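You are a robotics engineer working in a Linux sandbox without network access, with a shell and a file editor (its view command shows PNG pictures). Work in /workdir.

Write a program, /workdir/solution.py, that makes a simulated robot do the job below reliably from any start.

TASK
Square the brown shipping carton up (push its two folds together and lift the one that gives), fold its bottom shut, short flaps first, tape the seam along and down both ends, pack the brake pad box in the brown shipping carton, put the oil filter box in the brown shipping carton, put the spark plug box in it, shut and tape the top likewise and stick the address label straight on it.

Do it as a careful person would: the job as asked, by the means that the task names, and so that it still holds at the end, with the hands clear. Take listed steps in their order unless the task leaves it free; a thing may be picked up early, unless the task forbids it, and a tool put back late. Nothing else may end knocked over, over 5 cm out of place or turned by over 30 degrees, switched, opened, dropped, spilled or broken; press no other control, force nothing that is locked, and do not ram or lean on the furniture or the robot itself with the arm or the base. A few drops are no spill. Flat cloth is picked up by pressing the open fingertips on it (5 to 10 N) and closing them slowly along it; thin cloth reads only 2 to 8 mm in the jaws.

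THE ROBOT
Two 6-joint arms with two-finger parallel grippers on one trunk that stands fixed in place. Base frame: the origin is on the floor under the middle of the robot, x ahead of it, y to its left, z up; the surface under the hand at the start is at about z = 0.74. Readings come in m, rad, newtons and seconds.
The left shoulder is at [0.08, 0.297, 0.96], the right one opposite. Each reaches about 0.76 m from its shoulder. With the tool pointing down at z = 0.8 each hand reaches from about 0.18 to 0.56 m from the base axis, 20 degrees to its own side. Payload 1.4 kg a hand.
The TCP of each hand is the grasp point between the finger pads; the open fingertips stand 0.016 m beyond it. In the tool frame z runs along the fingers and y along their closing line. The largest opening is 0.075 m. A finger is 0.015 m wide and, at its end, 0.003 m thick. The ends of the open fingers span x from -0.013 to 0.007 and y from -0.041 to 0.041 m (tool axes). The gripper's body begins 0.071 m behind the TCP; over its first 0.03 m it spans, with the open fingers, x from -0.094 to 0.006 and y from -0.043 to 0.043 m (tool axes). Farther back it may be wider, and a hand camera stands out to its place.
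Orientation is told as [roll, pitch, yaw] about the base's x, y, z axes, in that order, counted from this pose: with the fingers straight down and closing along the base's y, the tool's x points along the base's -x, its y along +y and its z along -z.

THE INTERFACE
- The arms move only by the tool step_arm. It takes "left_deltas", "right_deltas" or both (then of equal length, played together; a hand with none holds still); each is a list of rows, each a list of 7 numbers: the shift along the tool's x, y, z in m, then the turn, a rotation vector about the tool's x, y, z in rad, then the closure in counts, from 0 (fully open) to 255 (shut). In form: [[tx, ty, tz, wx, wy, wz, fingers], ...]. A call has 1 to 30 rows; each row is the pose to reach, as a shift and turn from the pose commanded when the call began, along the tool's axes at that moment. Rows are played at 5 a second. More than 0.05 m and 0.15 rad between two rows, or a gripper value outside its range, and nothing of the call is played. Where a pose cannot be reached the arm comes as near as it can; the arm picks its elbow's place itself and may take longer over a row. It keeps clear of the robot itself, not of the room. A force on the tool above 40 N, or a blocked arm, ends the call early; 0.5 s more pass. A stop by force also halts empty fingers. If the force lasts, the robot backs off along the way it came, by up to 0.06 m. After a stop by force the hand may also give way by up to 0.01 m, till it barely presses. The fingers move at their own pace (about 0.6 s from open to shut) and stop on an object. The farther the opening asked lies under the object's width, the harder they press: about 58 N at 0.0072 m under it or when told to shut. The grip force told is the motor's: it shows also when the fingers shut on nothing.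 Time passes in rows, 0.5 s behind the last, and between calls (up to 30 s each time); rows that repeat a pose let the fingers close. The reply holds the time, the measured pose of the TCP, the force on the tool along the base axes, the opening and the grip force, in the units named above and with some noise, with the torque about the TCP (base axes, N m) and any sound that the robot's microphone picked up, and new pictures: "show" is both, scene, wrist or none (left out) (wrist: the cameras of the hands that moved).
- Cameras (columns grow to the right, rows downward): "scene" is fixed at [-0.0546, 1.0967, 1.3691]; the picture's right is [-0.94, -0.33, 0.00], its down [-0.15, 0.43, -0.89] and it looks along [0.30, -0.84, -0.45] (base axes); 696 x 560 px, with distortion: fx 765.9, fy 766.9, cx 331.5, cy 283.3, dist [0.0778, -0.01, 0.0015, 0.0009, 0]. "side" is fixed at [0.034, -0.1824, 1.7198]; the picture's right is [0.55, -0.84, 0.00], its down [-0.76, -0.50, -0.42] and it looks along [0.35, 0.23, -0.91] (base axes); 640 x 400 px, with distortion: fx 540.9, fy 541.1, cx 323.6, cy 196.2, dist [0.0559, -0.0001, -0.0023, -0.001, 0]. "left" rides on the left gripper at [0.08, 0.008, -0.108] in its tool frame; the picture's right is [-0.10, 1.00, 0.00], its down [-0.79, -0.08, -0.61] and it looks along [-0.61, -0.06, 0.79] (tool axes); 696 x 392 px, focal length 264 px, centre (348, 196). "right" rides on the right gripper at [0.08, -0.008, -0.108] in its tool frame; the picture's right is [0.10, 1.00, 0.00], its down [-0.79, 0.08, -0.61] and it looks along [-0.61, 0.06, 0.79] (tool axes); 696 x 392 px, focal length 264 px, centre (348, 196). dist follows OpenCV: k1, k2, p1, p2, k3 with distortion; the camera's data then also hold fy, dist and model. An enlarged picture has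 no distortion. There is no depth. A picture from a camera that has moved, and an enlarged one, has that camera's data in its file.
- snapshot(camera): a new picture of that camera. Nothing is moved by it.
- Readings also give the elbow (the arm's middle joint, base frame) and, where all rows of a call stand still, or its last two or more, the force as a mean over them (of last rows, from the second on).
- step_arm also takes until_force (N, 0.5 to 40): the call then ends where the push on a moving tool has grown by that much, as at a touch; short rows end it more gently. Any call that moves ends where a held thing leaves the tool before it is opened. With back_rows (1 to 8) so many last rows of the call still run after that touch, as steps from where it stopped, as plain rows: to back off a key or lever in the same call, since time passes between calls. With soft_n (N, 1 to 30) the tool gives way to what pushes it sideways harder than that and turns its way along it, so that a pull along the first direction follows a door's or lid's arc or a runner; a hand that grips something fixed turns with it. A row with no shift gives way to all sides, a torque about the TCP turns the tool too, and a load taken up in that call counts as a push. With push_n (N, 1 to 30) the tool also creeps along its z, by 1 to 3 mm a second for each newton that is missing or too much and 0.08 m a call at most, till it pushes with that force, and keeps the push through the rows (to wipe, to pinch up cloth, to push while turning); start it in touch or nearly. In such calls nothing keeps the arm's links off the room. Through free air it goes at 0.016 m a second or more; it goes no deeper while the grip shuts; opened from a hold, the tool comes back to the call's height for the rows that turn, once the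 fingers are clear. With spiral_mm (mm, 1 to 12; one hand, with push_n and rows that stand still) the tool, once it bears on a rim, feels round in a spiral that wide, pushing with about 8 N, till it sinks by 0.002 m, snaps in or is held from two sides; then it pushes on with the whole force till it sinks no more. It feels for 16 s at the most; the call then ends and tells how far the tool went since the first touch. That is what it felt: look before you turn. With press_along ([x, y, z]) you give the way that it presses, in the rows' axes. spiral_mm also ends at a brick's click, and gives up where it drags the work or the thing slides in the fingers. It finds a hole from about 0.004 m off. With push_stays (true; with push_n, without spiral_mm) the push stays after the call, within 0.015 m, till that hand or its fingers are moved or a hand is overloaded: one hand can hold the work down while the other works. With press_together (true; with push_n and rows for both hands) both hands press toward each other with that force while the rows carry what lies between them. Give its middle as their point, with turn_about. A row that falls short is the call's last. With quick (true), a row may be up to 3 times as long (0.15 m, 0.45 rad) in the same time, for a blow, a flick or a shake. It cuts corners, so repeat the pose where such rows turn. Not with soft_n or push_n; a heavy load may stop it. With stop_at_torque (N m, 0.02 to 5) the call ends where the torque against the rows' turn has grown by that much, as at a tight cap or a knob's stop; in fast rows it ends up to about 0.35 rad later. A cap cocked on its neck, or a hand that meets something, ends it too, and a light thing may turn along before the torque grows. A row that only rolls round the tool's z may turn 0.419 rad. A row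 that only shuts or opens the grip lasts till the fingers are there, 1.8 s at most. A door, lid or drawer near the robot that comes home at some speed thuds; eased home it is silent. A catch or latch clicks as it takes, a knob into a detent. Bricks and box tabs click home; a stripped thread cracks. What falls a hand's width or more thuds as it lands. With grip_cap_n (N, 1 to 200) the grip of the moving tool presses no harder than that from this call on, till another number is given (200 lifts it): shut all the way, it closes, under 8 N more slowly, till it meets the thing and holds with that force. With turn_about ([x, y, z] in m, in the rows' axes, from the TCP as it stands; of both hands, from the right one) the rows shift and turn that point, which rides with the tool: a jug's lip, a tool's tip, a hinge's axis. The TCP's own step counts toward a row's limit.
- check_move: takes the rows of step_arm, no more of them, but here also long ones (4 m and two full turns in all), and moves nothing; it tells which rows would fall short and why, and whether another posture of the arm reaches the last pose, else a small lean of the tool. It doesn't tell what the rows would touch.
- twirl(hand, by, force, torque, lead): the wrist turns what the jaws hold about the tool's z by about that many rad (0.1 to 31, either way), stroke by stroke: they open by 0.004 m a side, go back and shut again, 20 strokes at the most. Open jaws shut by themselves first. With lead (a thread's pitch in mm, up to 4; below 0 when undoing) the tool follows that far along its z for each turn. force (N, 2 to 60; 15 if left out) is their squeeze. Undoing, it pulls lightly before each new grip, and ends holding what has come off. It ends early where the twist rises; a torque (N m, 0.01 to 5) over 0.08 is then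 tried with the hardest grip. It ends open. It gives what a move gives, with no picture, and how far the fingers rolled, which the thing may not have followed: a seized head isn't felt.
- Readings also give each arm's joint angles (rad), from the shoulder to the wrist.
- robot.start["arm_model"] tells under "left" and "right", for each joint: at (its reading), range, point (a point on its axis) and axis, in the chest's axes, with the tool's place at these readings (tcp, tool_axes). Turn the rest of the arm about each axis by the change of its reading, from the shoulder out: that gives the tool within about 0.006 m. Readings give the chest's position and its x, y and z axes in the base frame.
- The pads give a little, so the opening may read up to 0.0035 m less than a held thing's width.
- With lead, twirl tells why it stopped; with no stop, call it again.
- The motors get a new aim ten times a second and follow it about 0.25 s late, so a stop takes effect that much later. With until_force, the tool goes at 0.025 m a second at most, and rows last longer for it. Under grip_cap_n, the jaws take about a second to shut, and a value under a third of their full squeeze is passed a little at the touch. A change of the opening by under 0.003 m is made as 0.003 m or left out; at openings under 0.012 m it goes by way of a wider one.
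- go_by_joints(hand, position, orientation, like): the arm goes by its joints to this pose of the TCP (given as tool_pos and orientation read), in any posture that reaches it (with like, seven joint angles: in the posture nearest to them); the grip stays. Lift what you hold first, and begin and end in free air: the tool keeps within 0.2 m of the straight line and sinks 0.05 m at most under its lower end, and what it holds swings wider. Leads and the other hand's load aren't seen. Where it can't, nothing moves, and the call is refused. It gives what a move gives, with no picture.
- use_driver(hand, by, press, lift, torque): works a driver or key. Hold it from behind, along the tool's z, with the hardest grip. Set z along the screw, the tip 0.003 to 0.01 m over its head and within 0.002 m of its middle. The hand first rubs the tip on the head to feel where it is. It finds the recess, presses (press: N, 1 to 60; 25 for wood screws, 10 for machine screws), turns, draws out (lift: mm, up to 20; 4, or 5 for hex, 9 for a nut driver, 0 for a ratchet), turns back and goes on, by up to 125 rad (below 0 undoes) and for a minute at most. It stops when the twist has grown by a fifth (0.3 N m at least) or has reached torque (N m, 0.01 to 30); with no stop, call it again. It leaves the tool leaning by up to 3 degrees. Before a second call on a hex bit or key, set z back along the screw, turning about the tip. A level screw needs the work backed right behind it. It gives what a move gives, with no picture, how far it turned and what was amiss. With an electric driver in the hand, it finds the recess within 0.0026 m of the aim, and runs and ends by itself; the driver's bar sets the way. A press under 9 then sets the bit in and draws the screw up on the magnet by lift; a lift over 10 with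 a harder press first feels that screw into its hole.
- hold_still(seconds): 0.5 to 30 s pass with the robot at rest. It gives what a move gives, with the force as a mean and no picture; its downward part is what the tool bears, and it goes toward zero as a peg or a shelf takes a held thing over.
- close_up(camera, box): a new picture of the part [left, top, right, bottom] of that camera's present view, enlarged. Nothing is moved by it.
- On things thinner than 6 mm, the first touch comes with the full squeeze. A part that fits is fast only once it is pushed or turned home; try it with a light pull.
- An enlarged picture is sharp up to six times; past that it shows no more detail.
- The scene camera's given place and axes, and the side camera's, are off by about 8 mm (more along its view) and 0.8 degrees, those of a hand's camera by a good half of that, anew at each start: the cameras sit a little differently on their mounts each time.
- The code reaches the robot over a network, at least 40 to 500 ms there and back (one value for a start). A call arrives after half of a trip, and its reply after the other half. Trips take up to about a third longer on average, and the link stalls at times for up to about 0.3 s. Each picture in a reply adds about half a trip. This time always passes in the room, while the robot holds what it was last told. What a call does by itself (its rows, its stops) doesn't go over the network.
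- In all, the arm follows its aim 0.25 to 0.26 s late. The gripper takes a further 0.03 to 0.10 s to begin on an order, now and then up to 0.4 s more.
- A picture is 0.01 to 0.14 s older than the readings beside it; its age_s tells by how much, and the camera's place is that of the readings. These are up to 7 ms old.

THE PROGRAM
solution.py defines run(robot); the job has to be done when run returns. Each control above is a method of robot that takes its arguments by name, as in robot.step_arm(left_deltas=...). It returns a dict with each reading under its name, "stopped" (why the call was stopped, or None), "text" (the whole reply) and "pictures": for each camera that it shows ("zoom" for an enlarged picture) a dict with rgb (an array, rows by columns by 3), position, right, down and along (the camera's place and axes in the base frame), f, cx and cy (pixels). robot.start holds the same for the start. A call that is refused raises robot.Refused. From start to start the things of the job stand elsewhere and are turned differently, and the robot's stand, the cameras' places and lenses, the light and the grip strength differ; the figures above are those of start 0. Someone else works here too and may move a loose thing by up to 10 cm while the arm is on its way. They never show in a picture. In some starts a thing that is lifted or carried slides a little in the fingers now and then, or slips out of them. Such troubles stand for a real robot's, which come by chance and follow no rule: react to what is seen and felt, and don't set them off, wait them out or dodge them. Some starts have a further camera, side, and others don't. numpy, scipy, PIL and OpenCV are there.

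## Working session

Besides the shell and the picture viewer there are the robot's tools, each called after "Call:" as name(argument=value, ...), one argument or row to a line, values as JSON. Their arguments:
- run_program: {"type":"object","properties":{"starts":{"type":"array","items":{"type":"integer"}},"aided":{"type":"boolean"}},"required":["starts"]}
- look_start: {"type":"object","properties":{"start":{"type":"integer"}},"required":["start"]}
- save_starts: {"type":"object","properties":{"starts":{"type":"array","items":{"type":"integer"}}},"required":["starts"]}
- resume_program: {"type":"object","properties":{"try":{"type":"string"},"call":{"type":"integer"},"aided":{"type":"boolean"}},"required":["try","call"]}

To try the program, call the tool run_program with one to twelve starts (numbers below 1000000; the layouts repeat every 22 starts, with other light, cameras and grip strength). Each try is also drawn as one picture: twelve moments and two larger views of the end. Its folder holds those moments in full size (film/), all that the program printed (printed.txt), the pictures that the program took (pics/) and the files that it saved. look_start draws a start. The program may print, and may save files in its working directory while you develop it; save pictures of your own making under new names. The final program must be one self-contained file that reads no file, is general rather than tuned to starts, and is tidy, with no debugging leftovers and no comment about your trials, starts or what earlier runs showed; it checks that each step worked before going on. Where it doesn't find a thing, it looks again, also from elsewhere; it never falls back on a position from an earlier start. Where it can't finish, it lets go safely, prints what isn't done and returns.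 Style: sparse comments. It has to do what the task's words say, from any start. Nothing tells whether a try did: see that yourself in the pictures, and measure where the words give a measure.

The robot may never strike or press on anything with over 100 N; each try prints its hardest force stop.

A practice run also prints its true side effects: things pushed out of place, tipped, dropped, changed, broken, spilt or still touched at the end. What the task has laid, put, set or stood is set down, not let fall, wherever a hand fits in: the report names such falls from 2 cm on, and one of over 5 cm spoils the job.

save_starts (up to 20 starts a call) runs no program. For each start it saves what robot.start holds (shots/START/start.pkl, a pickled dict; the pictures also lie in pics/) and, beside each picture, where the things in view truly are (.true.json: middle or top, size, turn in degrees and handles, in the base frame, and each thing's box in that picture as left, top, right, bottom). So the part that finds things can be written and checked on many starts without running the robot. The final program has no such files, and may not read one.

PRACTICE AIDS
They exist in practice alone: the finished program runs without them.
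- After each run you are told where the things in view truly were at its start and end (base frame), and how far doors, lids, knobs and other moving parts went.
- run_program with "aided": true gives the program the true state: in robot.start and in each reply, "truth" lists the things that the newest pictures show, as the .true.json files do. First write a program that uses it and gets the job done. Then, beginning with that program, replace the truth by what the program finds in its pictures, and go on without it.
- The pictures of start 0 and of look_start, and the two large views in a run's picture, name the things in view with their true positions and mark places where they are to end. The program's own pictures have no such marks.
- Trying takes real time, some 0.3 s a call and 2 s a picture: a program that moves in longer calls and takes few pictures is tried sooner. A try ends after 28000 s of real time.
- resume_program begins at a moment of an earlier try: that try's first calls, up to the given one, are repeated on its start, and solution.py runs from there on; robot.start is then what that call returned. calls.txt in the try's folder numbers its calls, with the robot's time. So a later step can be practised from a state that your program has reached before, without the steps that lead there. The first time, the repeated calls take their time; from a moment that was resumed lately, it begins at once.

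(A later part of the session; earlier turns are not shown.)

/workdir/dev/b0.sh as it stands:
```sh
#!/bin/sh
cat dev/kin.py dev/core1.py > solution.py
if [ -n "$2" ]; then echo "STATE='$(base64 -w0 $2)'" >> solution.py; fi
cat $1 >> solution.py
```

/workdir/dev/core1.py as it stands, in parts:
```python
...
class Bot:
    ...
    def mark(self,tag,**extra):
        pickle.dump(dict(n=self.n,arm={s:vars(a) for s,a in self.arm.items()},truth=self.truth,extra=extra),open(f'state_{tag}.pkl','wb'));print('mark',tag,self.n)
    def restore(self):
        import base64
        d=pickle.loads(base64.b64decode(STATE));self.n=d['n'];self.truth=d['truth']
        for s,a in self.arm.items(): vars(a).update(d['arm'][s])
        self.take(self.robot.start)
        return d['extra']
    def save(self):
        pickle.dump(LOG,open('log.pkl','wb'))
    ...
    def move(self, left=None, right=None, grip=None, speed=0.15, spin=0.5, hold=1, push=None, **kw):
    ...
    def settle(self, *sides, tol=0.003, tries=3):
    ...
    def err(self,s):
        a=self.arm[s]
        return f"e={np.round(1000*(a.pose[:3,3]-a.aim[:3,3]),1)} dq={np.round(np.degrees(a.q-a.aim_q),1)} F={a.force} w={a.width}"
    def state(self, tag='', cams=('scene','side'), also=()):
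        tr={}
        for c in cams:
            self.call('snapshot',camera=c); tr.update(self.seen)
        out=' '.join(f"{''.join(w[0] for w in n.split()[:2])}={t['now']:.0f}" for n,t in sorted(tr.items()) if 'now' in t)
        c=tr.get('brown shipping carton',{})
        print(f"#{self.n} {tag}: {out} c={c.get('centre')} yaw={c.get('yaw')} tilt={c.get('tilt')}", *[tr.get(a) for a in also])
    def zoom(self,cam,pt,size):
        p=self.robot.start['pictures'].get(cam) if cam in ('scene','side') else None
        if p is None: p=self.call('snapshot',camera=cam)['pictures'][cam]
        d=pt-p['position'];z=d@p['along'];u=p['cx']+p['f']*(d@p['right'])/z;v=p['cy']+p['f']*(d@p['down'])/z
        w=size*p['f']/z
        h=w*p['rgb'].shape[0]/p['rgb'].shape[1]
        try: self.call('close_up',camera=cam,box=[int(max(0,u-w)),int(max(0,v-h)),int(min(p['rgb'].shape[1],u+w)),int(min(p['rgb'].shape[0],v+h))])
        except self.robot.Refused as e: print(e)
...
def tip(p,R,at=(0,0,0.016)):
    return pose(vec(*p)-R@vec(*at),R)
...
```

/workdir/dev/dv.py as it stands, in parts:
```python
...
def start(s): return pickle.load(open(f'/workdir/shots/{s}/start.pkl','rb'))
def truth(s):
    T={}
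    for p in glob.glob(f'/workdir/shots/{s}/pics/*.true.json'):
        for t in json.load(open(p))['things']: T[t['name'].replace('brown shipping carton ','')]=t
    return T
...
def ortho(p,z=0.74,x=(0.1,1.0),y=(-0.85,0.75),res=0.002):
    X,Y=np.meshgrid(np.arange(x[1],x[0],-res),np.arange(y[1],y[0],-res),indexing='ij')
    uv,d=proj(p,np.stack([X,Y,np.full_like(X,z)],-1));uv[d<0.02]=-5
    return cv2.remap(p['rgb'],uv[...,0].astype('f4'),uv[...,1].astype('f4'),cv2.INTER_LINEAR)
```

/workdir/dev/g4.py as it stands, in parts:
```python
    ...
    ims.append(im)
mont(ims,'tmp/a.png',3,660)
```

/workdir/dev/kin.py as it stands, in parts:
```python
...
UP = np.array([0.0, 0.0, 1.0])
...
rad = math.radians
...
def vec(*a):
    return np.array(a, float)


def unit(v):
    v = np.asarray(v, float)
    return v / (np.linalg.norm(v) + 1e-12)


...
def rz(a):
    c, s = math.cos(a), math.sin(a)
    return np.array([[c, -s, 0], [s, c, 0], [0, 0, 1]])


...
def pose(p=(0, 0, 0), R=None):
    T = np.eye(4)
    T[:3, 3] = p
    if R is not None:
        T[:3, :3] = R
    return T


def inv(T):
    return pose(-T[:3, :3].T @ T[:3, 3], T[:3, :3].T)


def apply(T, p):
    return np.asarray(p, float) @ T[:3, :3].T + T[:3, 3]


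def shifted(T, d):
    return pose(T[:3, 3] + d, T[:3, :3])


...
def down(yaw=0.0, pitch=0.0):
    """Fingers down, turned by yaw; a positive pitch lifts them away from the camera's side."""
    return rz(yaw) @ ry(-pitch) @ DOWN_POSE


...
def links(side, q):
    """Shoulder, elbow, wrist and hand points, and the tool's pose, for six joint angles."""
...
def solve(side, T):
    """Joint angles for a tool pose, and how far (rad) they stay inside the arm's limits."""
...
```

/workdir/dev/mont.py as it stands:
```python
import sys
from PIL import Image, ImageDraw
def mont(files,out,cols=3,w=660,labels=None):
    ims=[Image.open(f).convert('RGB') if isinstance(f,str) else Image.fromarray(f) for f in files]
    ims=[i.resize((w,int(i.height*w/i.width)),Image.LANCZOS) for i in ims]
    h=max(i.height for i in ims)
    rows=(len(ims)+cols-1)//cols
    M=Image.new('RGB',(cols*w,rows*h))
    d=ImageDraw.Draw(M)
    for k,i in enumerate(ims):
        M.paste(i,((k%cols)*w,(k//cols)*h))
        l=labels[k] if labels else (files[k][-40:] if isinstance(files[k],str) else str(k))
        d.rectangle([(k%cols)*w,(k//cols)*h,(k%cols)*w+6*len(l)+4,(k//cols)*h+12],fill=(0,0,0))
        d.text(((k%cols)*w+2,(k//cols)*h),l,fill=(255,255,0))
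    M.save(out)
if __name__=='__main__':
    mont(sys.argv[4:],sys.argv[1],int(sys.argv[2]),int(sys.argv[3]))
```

View /tmp/m.png

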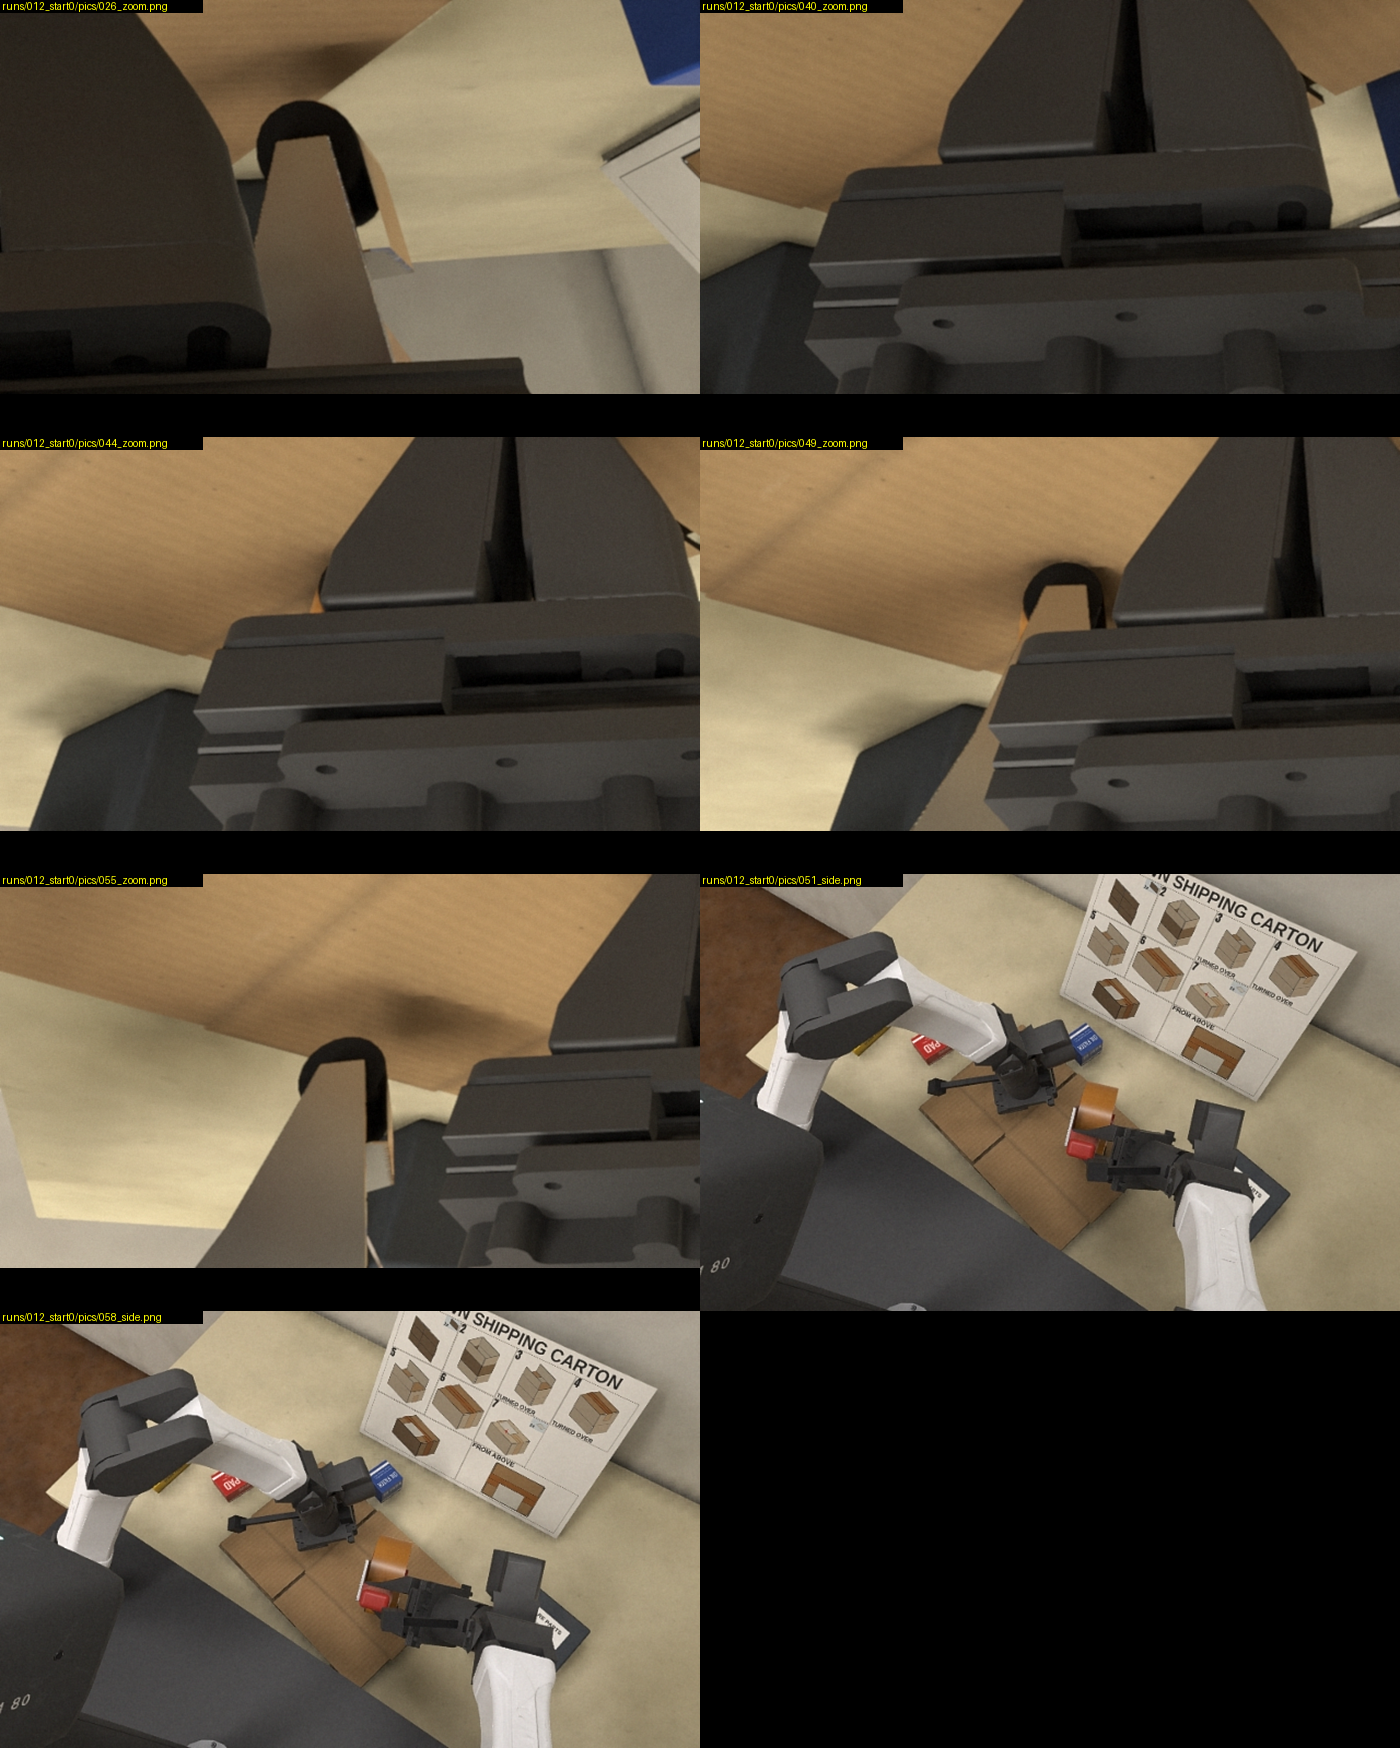

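```bash
cd /workdir
cat > dev/f2.py <<'E'
from dv import *
ROLLER=vec(0.229,-0.037,0.029)
def gunpose(roller,s,phi):
    gx=-UP*math.cos(phi)-s*math.sin(phi); gz=np.cross(UP,s); R=np.column_stack([gx,np.cross(gz,gx),gz])
    return pose(roller-R@ROLLER,R)
H=pose((0.025,0,0.026),down(0,rad(40)))
for P in [vec(0.33,-0.05,0.765),vec(0.40,-0.03,0.765)]:
  print(P)
  for az in range(60,260,15):
    s=vec(math.cos(rad(az)),math.sin(rad(az)),0)
    print(az,[round(float(solve('right',gunpose(P,s,rad(phi))@H)[1]),2) for phi in (-55,-45,-30,0,30,60,80)])
E
python3 dev/f2.py
```

```text
[ 0.33  -0.05   0.765]
60 [-0.1, 0.05, 0.38, 0.44, -0.39, -1.25, -1.96]
75 [-2.5, -0.26, 0.1, 0.25, 0.03, -0.82, -1.48]
90 [-0.85, -0.31, -0.33, -0.22, -0.02, -0.68, -0.96]
105 [-0.54, -0.62, -0.66, -0.62, -0.44, -0.07, -0.86]
120 [-0.9, -0.94, -0.96, -0.94, -0.85, -0.57, -0.06]
135 [-0.82, -0.85, -0.89, -0.93, -0.96, -1.0, -1.08]
150 [-0.34, -0.44, -0.54, -0.64, -0.66, -0.54, -0.13]
165 [-0.05, -0.06, -0.18, -0.33, -0.37, -0.24, -0.73]
180 [-0.56, -0.44, 0.16, 0.03, -0.05, -0.61, -1.59]
195 [-1.17, -0.76, -0.46, 0.41, 0.38, -0.27, -2.56]
210 [-1.67, -1.28, -0.59, 0.24, 0.57, 0.11, 0.0]
225 [-2.02, -1.65, -1.01, -0.12, 0.43, 0.36, 0.32]
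240 [-2.23, -1.89, -1.29, -0.51, 0.04, 0.11, -0.0]
255 [-2.3, -1.99, -1.45, -0.76, -0.27, -0.22, -0.31]
[ 0.4   -0.03   0.765]
60 [-0.03, 0.1, 0.45, 0.46, -0.54, -1.84, -2.56]
75 [-0.52, -0.02, -0.05, 0.0, 0.04, -1.23, -2.0]
90 [-0.2, -0.3, -0.39, -0.41, -0.27, -0.51, -1.3]
105 [-0.44, -0.55, -0.66, -0.74, -0.7, -0.45, -0.68]
120 [-0.75, -0.84, -0.93, -1.02, -1.07, -1.08, -1.01]
135 [-0.98, -0.96, -0.94, -0.89, -0.8, -0.59, -0.11]
150 [-0.46, -0.53, -0.59, -0.62, -0.54, -0.29, -0.16]
165 [-0.53, -0.16, -0.21, -0.31, -0.29, -0.08, -0.69]
180 [-1.39, -0.95, -0.23, 0.04, 0.01, -0.03, -1.21]
195 [-2.05, -1.63, -0.9, 0.42, 0.4, 0.03, -1.21]
210 [-2.54, -2.15, -1.46, -0.04, 0.57, 0.34, -0.21]
225 [-2.87, -2.51, -1.86, -0.51, 0.32, 0.32, 0.19]
240 [-3.06, -2.72, -2.13, -0.77, -0.16, -0.02, -0.2]
255 [-3.09, -2.79, -2.26, -1.1, -0.75, -0.46, -0.61]
```

```bash
cd /workdir && cat >> dev/core1.py <<'E'
import re
ROLLER=vec(0.229,-0.037,0.029)
def gunpose(roller,s,phi):
    gx=-UP*math.cos(phi)-s*math.sin(phi); gz=np.cross(UP,s); R=np.column_stack([gx,np.cross(gz,gx),gz])
    return pose(roller-R@ROLLER,R)
def az(a): return vec(math.cos(rad(a)),math.sin(rad(a)),0)
def eye(at,target,above=15):
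    d=unit(vec(*target)-at); yaw=math.atan2(d[1],d[0]); el=math.acos(-d[2])
    R=down(yaw,el-rad(37.7-above))
    return pose(at-R@vec(0.08,0,-0.108),R)
def swing(b,side,T,n=5,**kw):
    q0=b.arm[side].aim_q;q1=solve(side,T)[0]
    return b.move(**{side:[links(side,q0+(q1-q0)*(k+1)/n)[-1] for k in range(n)]},**kw)
E
cat > dev/e9.py <<'E'
def run(robot):
  b=Bot(robot)
  try:
    X=b.restore();H,s,P=X['H'],X['s'],X['P']
    at=apply(inv(H),ROLLER)
    b.move(left=tip((0.36,0.14,0.80),down(rad(-90),rad(25))),speed=0.05,grip={'left':0})
    E=eye(vec(0.36,0.26,0.90),(0.36,-0.03,0.765),25);print(solve('left',E))
    b.move(left=E)
    def look(tag):
        print(tag,b.err('right'),'roller',apply(b.right.pose@inv(H),ROLLER),b.last['right_wrist_torque'])
        b.zoom('left',apply(b.right.pose@inv(H),ROLLER)+vec(0.01,0,0.01),0.10)
    P=vec(0.385,-0.02,0.765)
    for a,phi in ((220,60),(222,80),(178,-28)):
        s=az(a);phi=rad(phi)
        b.move(right=shifted(b.right.aim,vec(0,0,0.04)))
        swing(b,'right',gunpose(P+vec(0,0,0.05),s,phi)@H)
        b.move(right=gunpose(P+vec(0,0,0.015),s,phi)@H,speed=0.05,hold=2);b.settle('right')
        b.move(right=gunpose(P,s,phi)@H,speed=0.02,hold=2)
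        b.move(push={'right':(vec(0,0,-7),at)},hold=6);look(f'press {a}')
        b.move(right=gunpose(P+s*0.05,s,phi)@H,speed=0.025,hold=3)
        b.move(push={'right':None},hold=3)
        b.move(right=gunpose(P+s*0.06+vec(0,0,0.02),s,phi)@H,speed=0.03,hold=3);look('lift')
    b.state('end',also=['red tape gun'])
  finally: b.save()
E
sh dev/b0.sh dev/e9.py runs/011_start0/state_above.pkl && python3 -c "import solution"
```

```text
(no output)
```

Call:
resume_program(
  try="runs/011_start0",
  call=20,
  aided=true,
)

```text
start 0: the program ran to its end; ended at 90 s after 47 calls; force stops 1, the hardest at 40 N; side effects: order gun is still touched; picture: runs/013_start0/film.png
truly, at the start (base frame, m): brown shipping carton middle [0.347, 0.117, 0.742], turned -102.0 degrees; brake pad box middle [0.38, 0.292, 0.754], turned 161.0 degrees; brown shipping carton inside top [0.303, 0.127, 0.818], turned -102.0 degrees; oil filter box middle [0.512, 0.064, 0.761], turned 162.0 degrees; spark plug box middle [0.313, 0.41, 0.752], turned -6.0 degrees; address label middle [0.369, -0.284, 0.815], turned -101.0 degrees; label feeder middle [0.395, -0.289, 0.777], turned -101.0 degrees; brown shipping carton left bottom flap middle [0.27, 0.165, 0.748], turned to 0.0 degrees (shut 90.0, open 0.0); red tape gun middle [0.435, -0.469, 0.769], turned 1.0 degrees; brown shipping carton left wall middle [0.353, 0.147, 0.748], turned to 2.0 degrees (shut 90.0, open 0.0); brown shipping carton front bottom flap middle [0.26, 0.136, 0.742], turned to 0.0 degrees (shut 90.0, open 0.0); brown shipping carton left top flap middle [0.436, 0.129, 0.748], turned to 0.0 degrees (shut 90.0, open 0.0); brown shipping carton front top flap middle [0.434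, 0.099, 0.742], turned to 0.0 degrees (shut 90.0, open 0.0); brown shipping carton back bottom flap middle [0.228, -0.01, 0.751], turned to 0.0 degrees (shut 90.0, open 0.0); brown shipping carton back wall middle [0.315, -0.029, 0.751], turned to 178.0 degrees (shut 90.0, open 0.0); brown shipping carton right top flap middle [0.392, -0.077, 0.744], turned to -0.0 degrees (shut 90.0, open 0.0)
truly, at the end (base frame, m): brown shipping carton middle [0.339, 0.116, 0.742], turned -101.0 degrees; brake pad box middle [0.38, 0.292, 0.754], turned 161.0 degrees; brown shipping carton inside top [0.295, 0.125, 0.819], turned -101.0 degrees; oil filter box middle [0.512, 0.064, 0.761], turned 162.0 degrees; spark plug box middle [0.313, 0.41, 0.752], turned -6.0 degrees; brown shipping carton right wall middle [0.306, -0.061, 0.744], turned to 2.0 degrees (shut 90.0, open 0.0); brown shipping carton back wall middle [0.311, -0.031, 0.751], turned to 178.0 degrees (shut 90.0, open 0.0); red tape gun middle [0.392, -0.048, 0.829], turned 17.0 degrees; brown shipping carton right top flap middle [0.389, -0.076, 0.744], turned to -0.1 degrees (shut 90.0, open 0.0); brown shipping carton back top flap middle [0.399, -0.047, 0.751], turned to 0.5 degrees (shut 90.0, open 0.0); brown shipping carton back bottom flap middle [0.224, -0.015, 0.751], turned to 0.0 degrees (shut 90.0, open 0.0); brown shipping carton left wall middle [0.344, 0.146, 0.748], turned to 2.0 degrees (shut 90.0, open 0.0); brown shipping carton left top flap middle [0.428, 0.131, 0.748], turned to 0.0 degrees (shut 90.0, open 0.0); brown shipping carton front top flap middle [0.426, 0.1, 0.742], turned to 0.0 degrees (shut 90.0, open 0.0); brown shipping carton left bottom flap middle [0.261, 0.162, 0.748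], turned to 0.0 degrees (shut 90.0, open 0.0); brown shipping carton front bottom flap middle [0.252, 0.133, 0.742], turned to 0.0 degrees (shut 90.0, open 0.0)
truly, parts that move: brown shipping carton left bottom flap turns from 90 (shut) to 0 (open) degrees: 0 at the start, 0 to 0 on the way, 0 at the end; brown shipping carton left wall turns from 90 (shut) to 0 (open) degrees: 2 at the start, 2 to 2 on the way, 2 at the end; brown shipping carton front bottom flap turns from 90 (shut) to 0 (open) degrees: 0 at the start, 0 to 0 on the way, 0 at the end; brown shipping carton left top flap turns from 90 (shut) to 0 (open) degrees: 0 at the start, 0 to 0 on the way, 0 at the end; brown shipping carton front top flap turns from 90 (shut) to 0 (open) degrees: 0 at the start, 0 to 0 on the way, 0 at the end; brown shipping carton back bottom flap turns from 90 (shut) to 0 (open) degrees: 0 at the start, 0 to 0 on the way, 0 at the end; brown shipping carton back wall turns from 90 (shut) to 0 (open) degrees: 178 at the start, 178 to 178 on the way, 178 at the end; brown shipping carton right top flap turns from 90 (shut) to 0 (open) degrees: -0 at the start, -0.1 to -0 on the way, -0.1 at the end
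-0.04 [0.22 1.07 0.68 1.58 0.59 1.87]
  !! out of reach right -0.102 [0.25 1.13 0.51 1.64 0.61 2.01]
  stop 51 stopped in row 3 (right hand): the force on the tool passed its limit at 40 N (the readings are from after the
  msg 51 the right forearm leant on something, up to 8 N
  msg 51 hardest press of base, trunk or arm so far: 36 N
  msg 51 stops so far: 1, the hardest at 40 N
  msg 52 right hand out of reach, approached as far as the arm can: row 1 (row 1: the arm would meet the robot's body; short by 0.029 m and 0.14 rad)
  msg 52 the right forearm leant on something, up to 6 N
  msg 52 hardest press of base, trunk or arm so far: 36 N
  msg 52 stops so far: 1, the hardest at 40 N
  msg 53 the right forearm leant on something, up to 6 N
  msg 53 hardest press of base, trunk or arm so far: 36 N
  msg 53 stops so far: 1, the hardest at 40 N
  msg 54 hardest press of base, trunk or arm so far: 36 N
  msg 54 stops so far: 1, the hardest at 40 N
  msg 55 hardest press of base, trunk or arm so far: 36 N
  msg 55 stops so far: 1, the hardest at 40 N
  msg 56 hardest press of base, trunk or arm so far: 36 N
  msg 56 stops so far: 1, the hardest at 40 N
  msg 57 hardest press of base, trunk or arm so far: 36 N
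  msg 57 stops so far: 1, the hardest at 40 N
  msg 58 hardest press of base, trunk or arm so far: 36 N
  msg 58 stops so far: 1, the hardest at 40 N
press 178 e=[-171.6  -33.9  -72. ] dq=[   4.3  -31.5  110.1 -150.2   13.5  -32.8] F=[-1.2 -1.   2.9] w=0.0218 roller [ 0.5199 -0.0335  0.7518] [0.02, -0.06, 0.15]
  msg 61 hardest press of base, trunk or arm so far: 36 N
  msg 61 stops so far: 1, the hardest at 40 N
  msg 62 hardest press of base, trunk or arm so far: 36 N
  msg 62 stops so far: 1, the hardest at 40 N
  !! out of reach right -0.021 [0.29 0.76 1.31 1.15 0.61 2.08]
  msg 63 right hand out of reach, approached as far as the arm can: row 2 (row 2: the arm would meet the robot's body; short by 0.007 m and 0.017 rad)
  msg 63 hardest press of base, trunk or arm so far: 36 N
  msg 63 stops so far: 1, the hardest at 40 N
lift e=[-134.2  -50.4 -120.2] dq=[  -1.     1.5   80.6 -153.4    6.2  -42.1] F=[1.  0.9 5.6] w=0.0218 roller [ 0.5051 -0.0287  0.7453] [0.28, -0.84, -0.11]
#67 end: bb=0 bt=0 bw=178 fb=0 ft=0 lb=0 lt=0 lw=2 rt=-0 c=[0.339, 0.116, 0.742] yaw=-101.0 tilt=0 {'name': 'red tape gun', 'centre': [0.392, -0.048, 0.829], 'size': [0.307, 0.125, 0.058], 'yaw': 17.0, 'tilt': 79, 'foot_top_z': [0.735, 0.922], 'handles': [[0.303, -0.08, 0.829]]}
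```

```bash
cd /workdir && R=$(ls -d runs/* | tail -1); python3 dev/mont.py /tmp/m.png 2 700 $(ls $R/pics/*zoom.png | tail -6)
```

```text
(no output)
```

View /tmp/m.png

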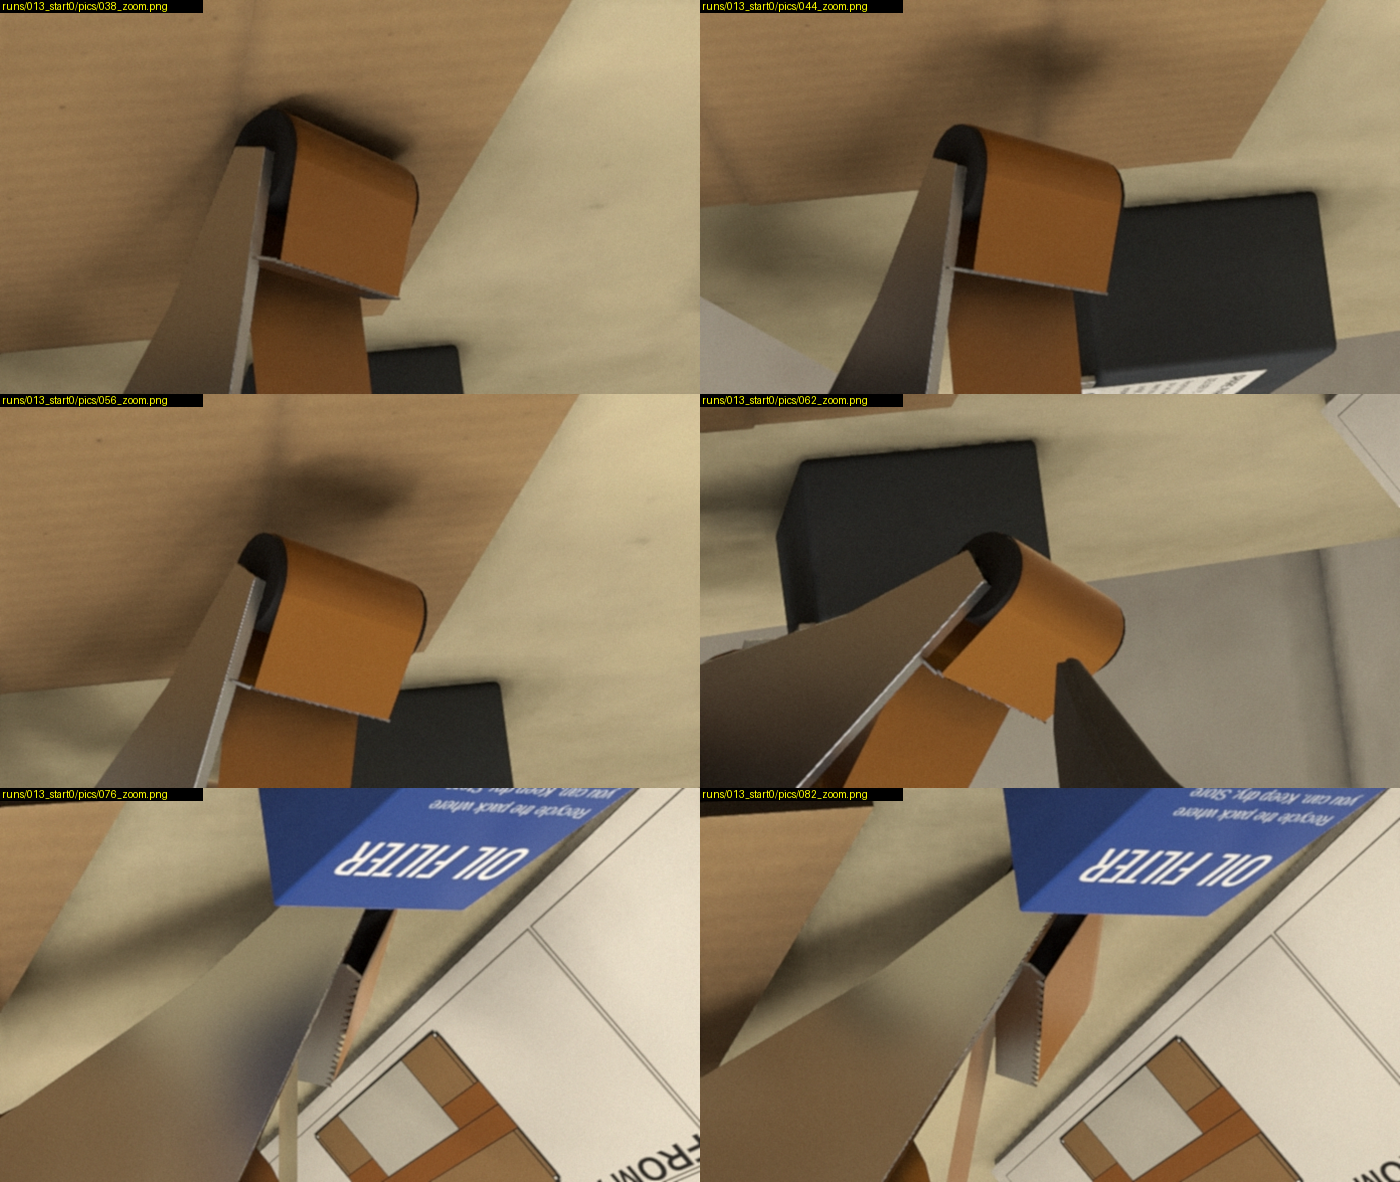

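```bash
cd /workdir
python3 - <<'E'
import sys;sys.path.insert(0,'dev')
from dv import *
for s in (0,5,9): 
    T=truth(s);print([ (k) for k in T if 'flap' not in k and 'wall' not in k])
ims=[]
for s in range(22):
    d=start(s);best=None
    for c in ('scene','side'):
        p=d['pictures'].get(c)
        if p is not None and (best is None or p['along'][2]<best['along'][2]): best=p
    im=ortho(best,x=(0.1,0.85),y=(-0.65,0.6),res=0.003);T=truth(s)
    def px(P): return np.round(np.stack([(0.6-P[:,1])/0.003,(0.85-P[:,0])/0.003],-1)).astype(np.int32)
    for k,t in T.items():
        if k in('brake pad box','oil filter box','spark plug box','label feeder','red tape gun'):
            F=pose(t['centre'],rz(rad(t['yaw'])));a,b=t['size'][0]/2,t['size'][1]/2
            cv2.polylines(im,[px(apply(F,[[a,b,0],[a,-b,0],[-a,-b,0],[-a,b,0]]))],True,(0,255,0))
    t=T['brown shipping carton'];F=pose(t['centre'],rz(rad(t['yaw']+90)))
    cv2.polylines(im,[px(apply(F,[[.127,.105,0],[.127,-.255,0],[-.127,-.255,0],[-.127,.105,0]]))],True,(255,0,255))
    for x in (0.155,0.4,0.55): cv2.polylines(im,[px(vec([x,-.65],[x,.6]))],False,(0,255,255))
    cv2.polylines(im,[px(vec([.1,0],[.85,0]))],False,(0,255,255))
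    cv2.putText(im,str(s),(5,245),0,0.8,(255,255,0),2)
    ims.append(im)
mont(ims,'tmp/a.png',4,417)
E
```

```text
['brown shipping carton', 'brake pad box', 'inside', 'oil filter box', 'spark plug box', 'address label', 'label feeder', 'red tape gun']
['brown shipping carton', 'brake pad box', 'inside', 'oil filter box', 'spark plug box', 'address label', 'leaflet', 'label feeder']
['brown shipping carton', 'brake pad box', 'inside', 'oil filter box', 'spark plug box', 'address label', 'red tape gun', 'label feeder']Traceback (most recent call last):
  File "<stdin>", line 17, in <module>
KeyError: 'brown shipping carton'
```

View /workdir/tmp/a.png

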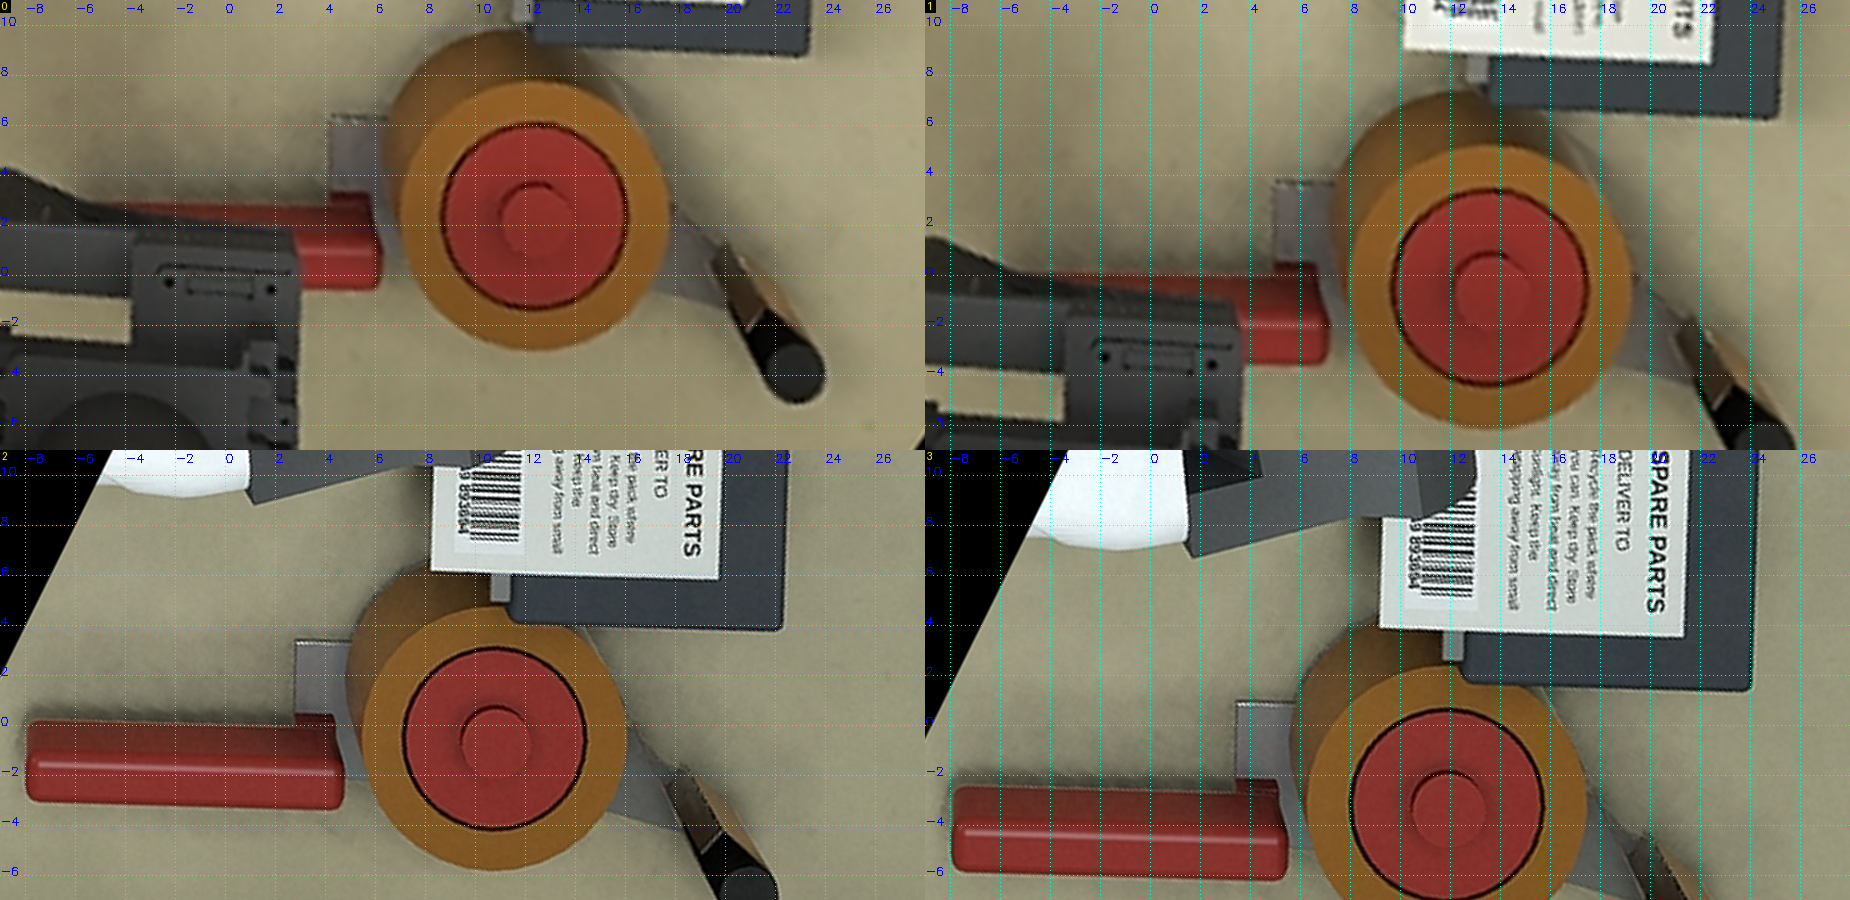

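```bash
cd /workdir && cat >> dev/dv.py <<'E'
def flat_frame(T):
    if 'brown shipping carton' in T:
        t=T['brown shipping carton'];return pose((*t['centre'][:2],0.74),rz(rad(t['yaw']+90)))
    t=T['back wall'];c=vec(*t['centre']);d=c-t['pivot'];R=rz(math.atan2(d[1],d[0])-math.pi/2)
    return pose((*(c-R@vec(0,-0.149,0))[:2],0.74),R)
E
cat > dev/g6.py <<'E'
from dv import *
ims=[]
for s in range(22):
    d=start(s);best=None
    for c in ('scene','side'):
        p=d['pictures'].get(c)
        if p is not None and (best is None or p['along'][2]<best['along'][2]): best=p
    im=ortho(best,x=(0.1,0.85),y=(-0.65,0.6),res=0.003);T=truth(s)
    def px(P): return np.round(np.stack([(0.6-P[:,1])/0.003,(0.85-P[:,0])/0.003],-1)).astype(np.int32)
    for k,t in T.items():
        if k in('brake pad box','oil filter box','spark plug box','label feeder','red tape gun'):
            F=pose(t['centre'],rz(rad(t['yaw'])));a,b=t['size'][0]/2,t['size'][1]/2
            cv2.polylines(im,[px(apply(F,[[a,b,0],[a,-b,0],[-a,-b,0],[-a,b,0]]))],True,(0,255,0))
    F=flat_frame(T)
    cv2.polylines(im,[px(apply(F,[[.127,.105,0],[.127,-.255,0],[-.127,-.255,0],[-.127,.105,0]]))],True,(255,0,255))
    for x in (0.155,0.4,0.55): cv2.polylines(im,[px(vec([x,-.65],[x,.6]))],False,(0,255,255))
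    cv2.polylines(im,[px(vec([.1,0],[.85,0]))],False,(0,255,255))
    cv2.putText(im,str(s),(5,245),0,0.8,(255,255,0),2)
    ims.append(im)
mont(ims,'tmp/a.png',4,417)
E
python3 dev/g6.py
```

```text
(no output)
```

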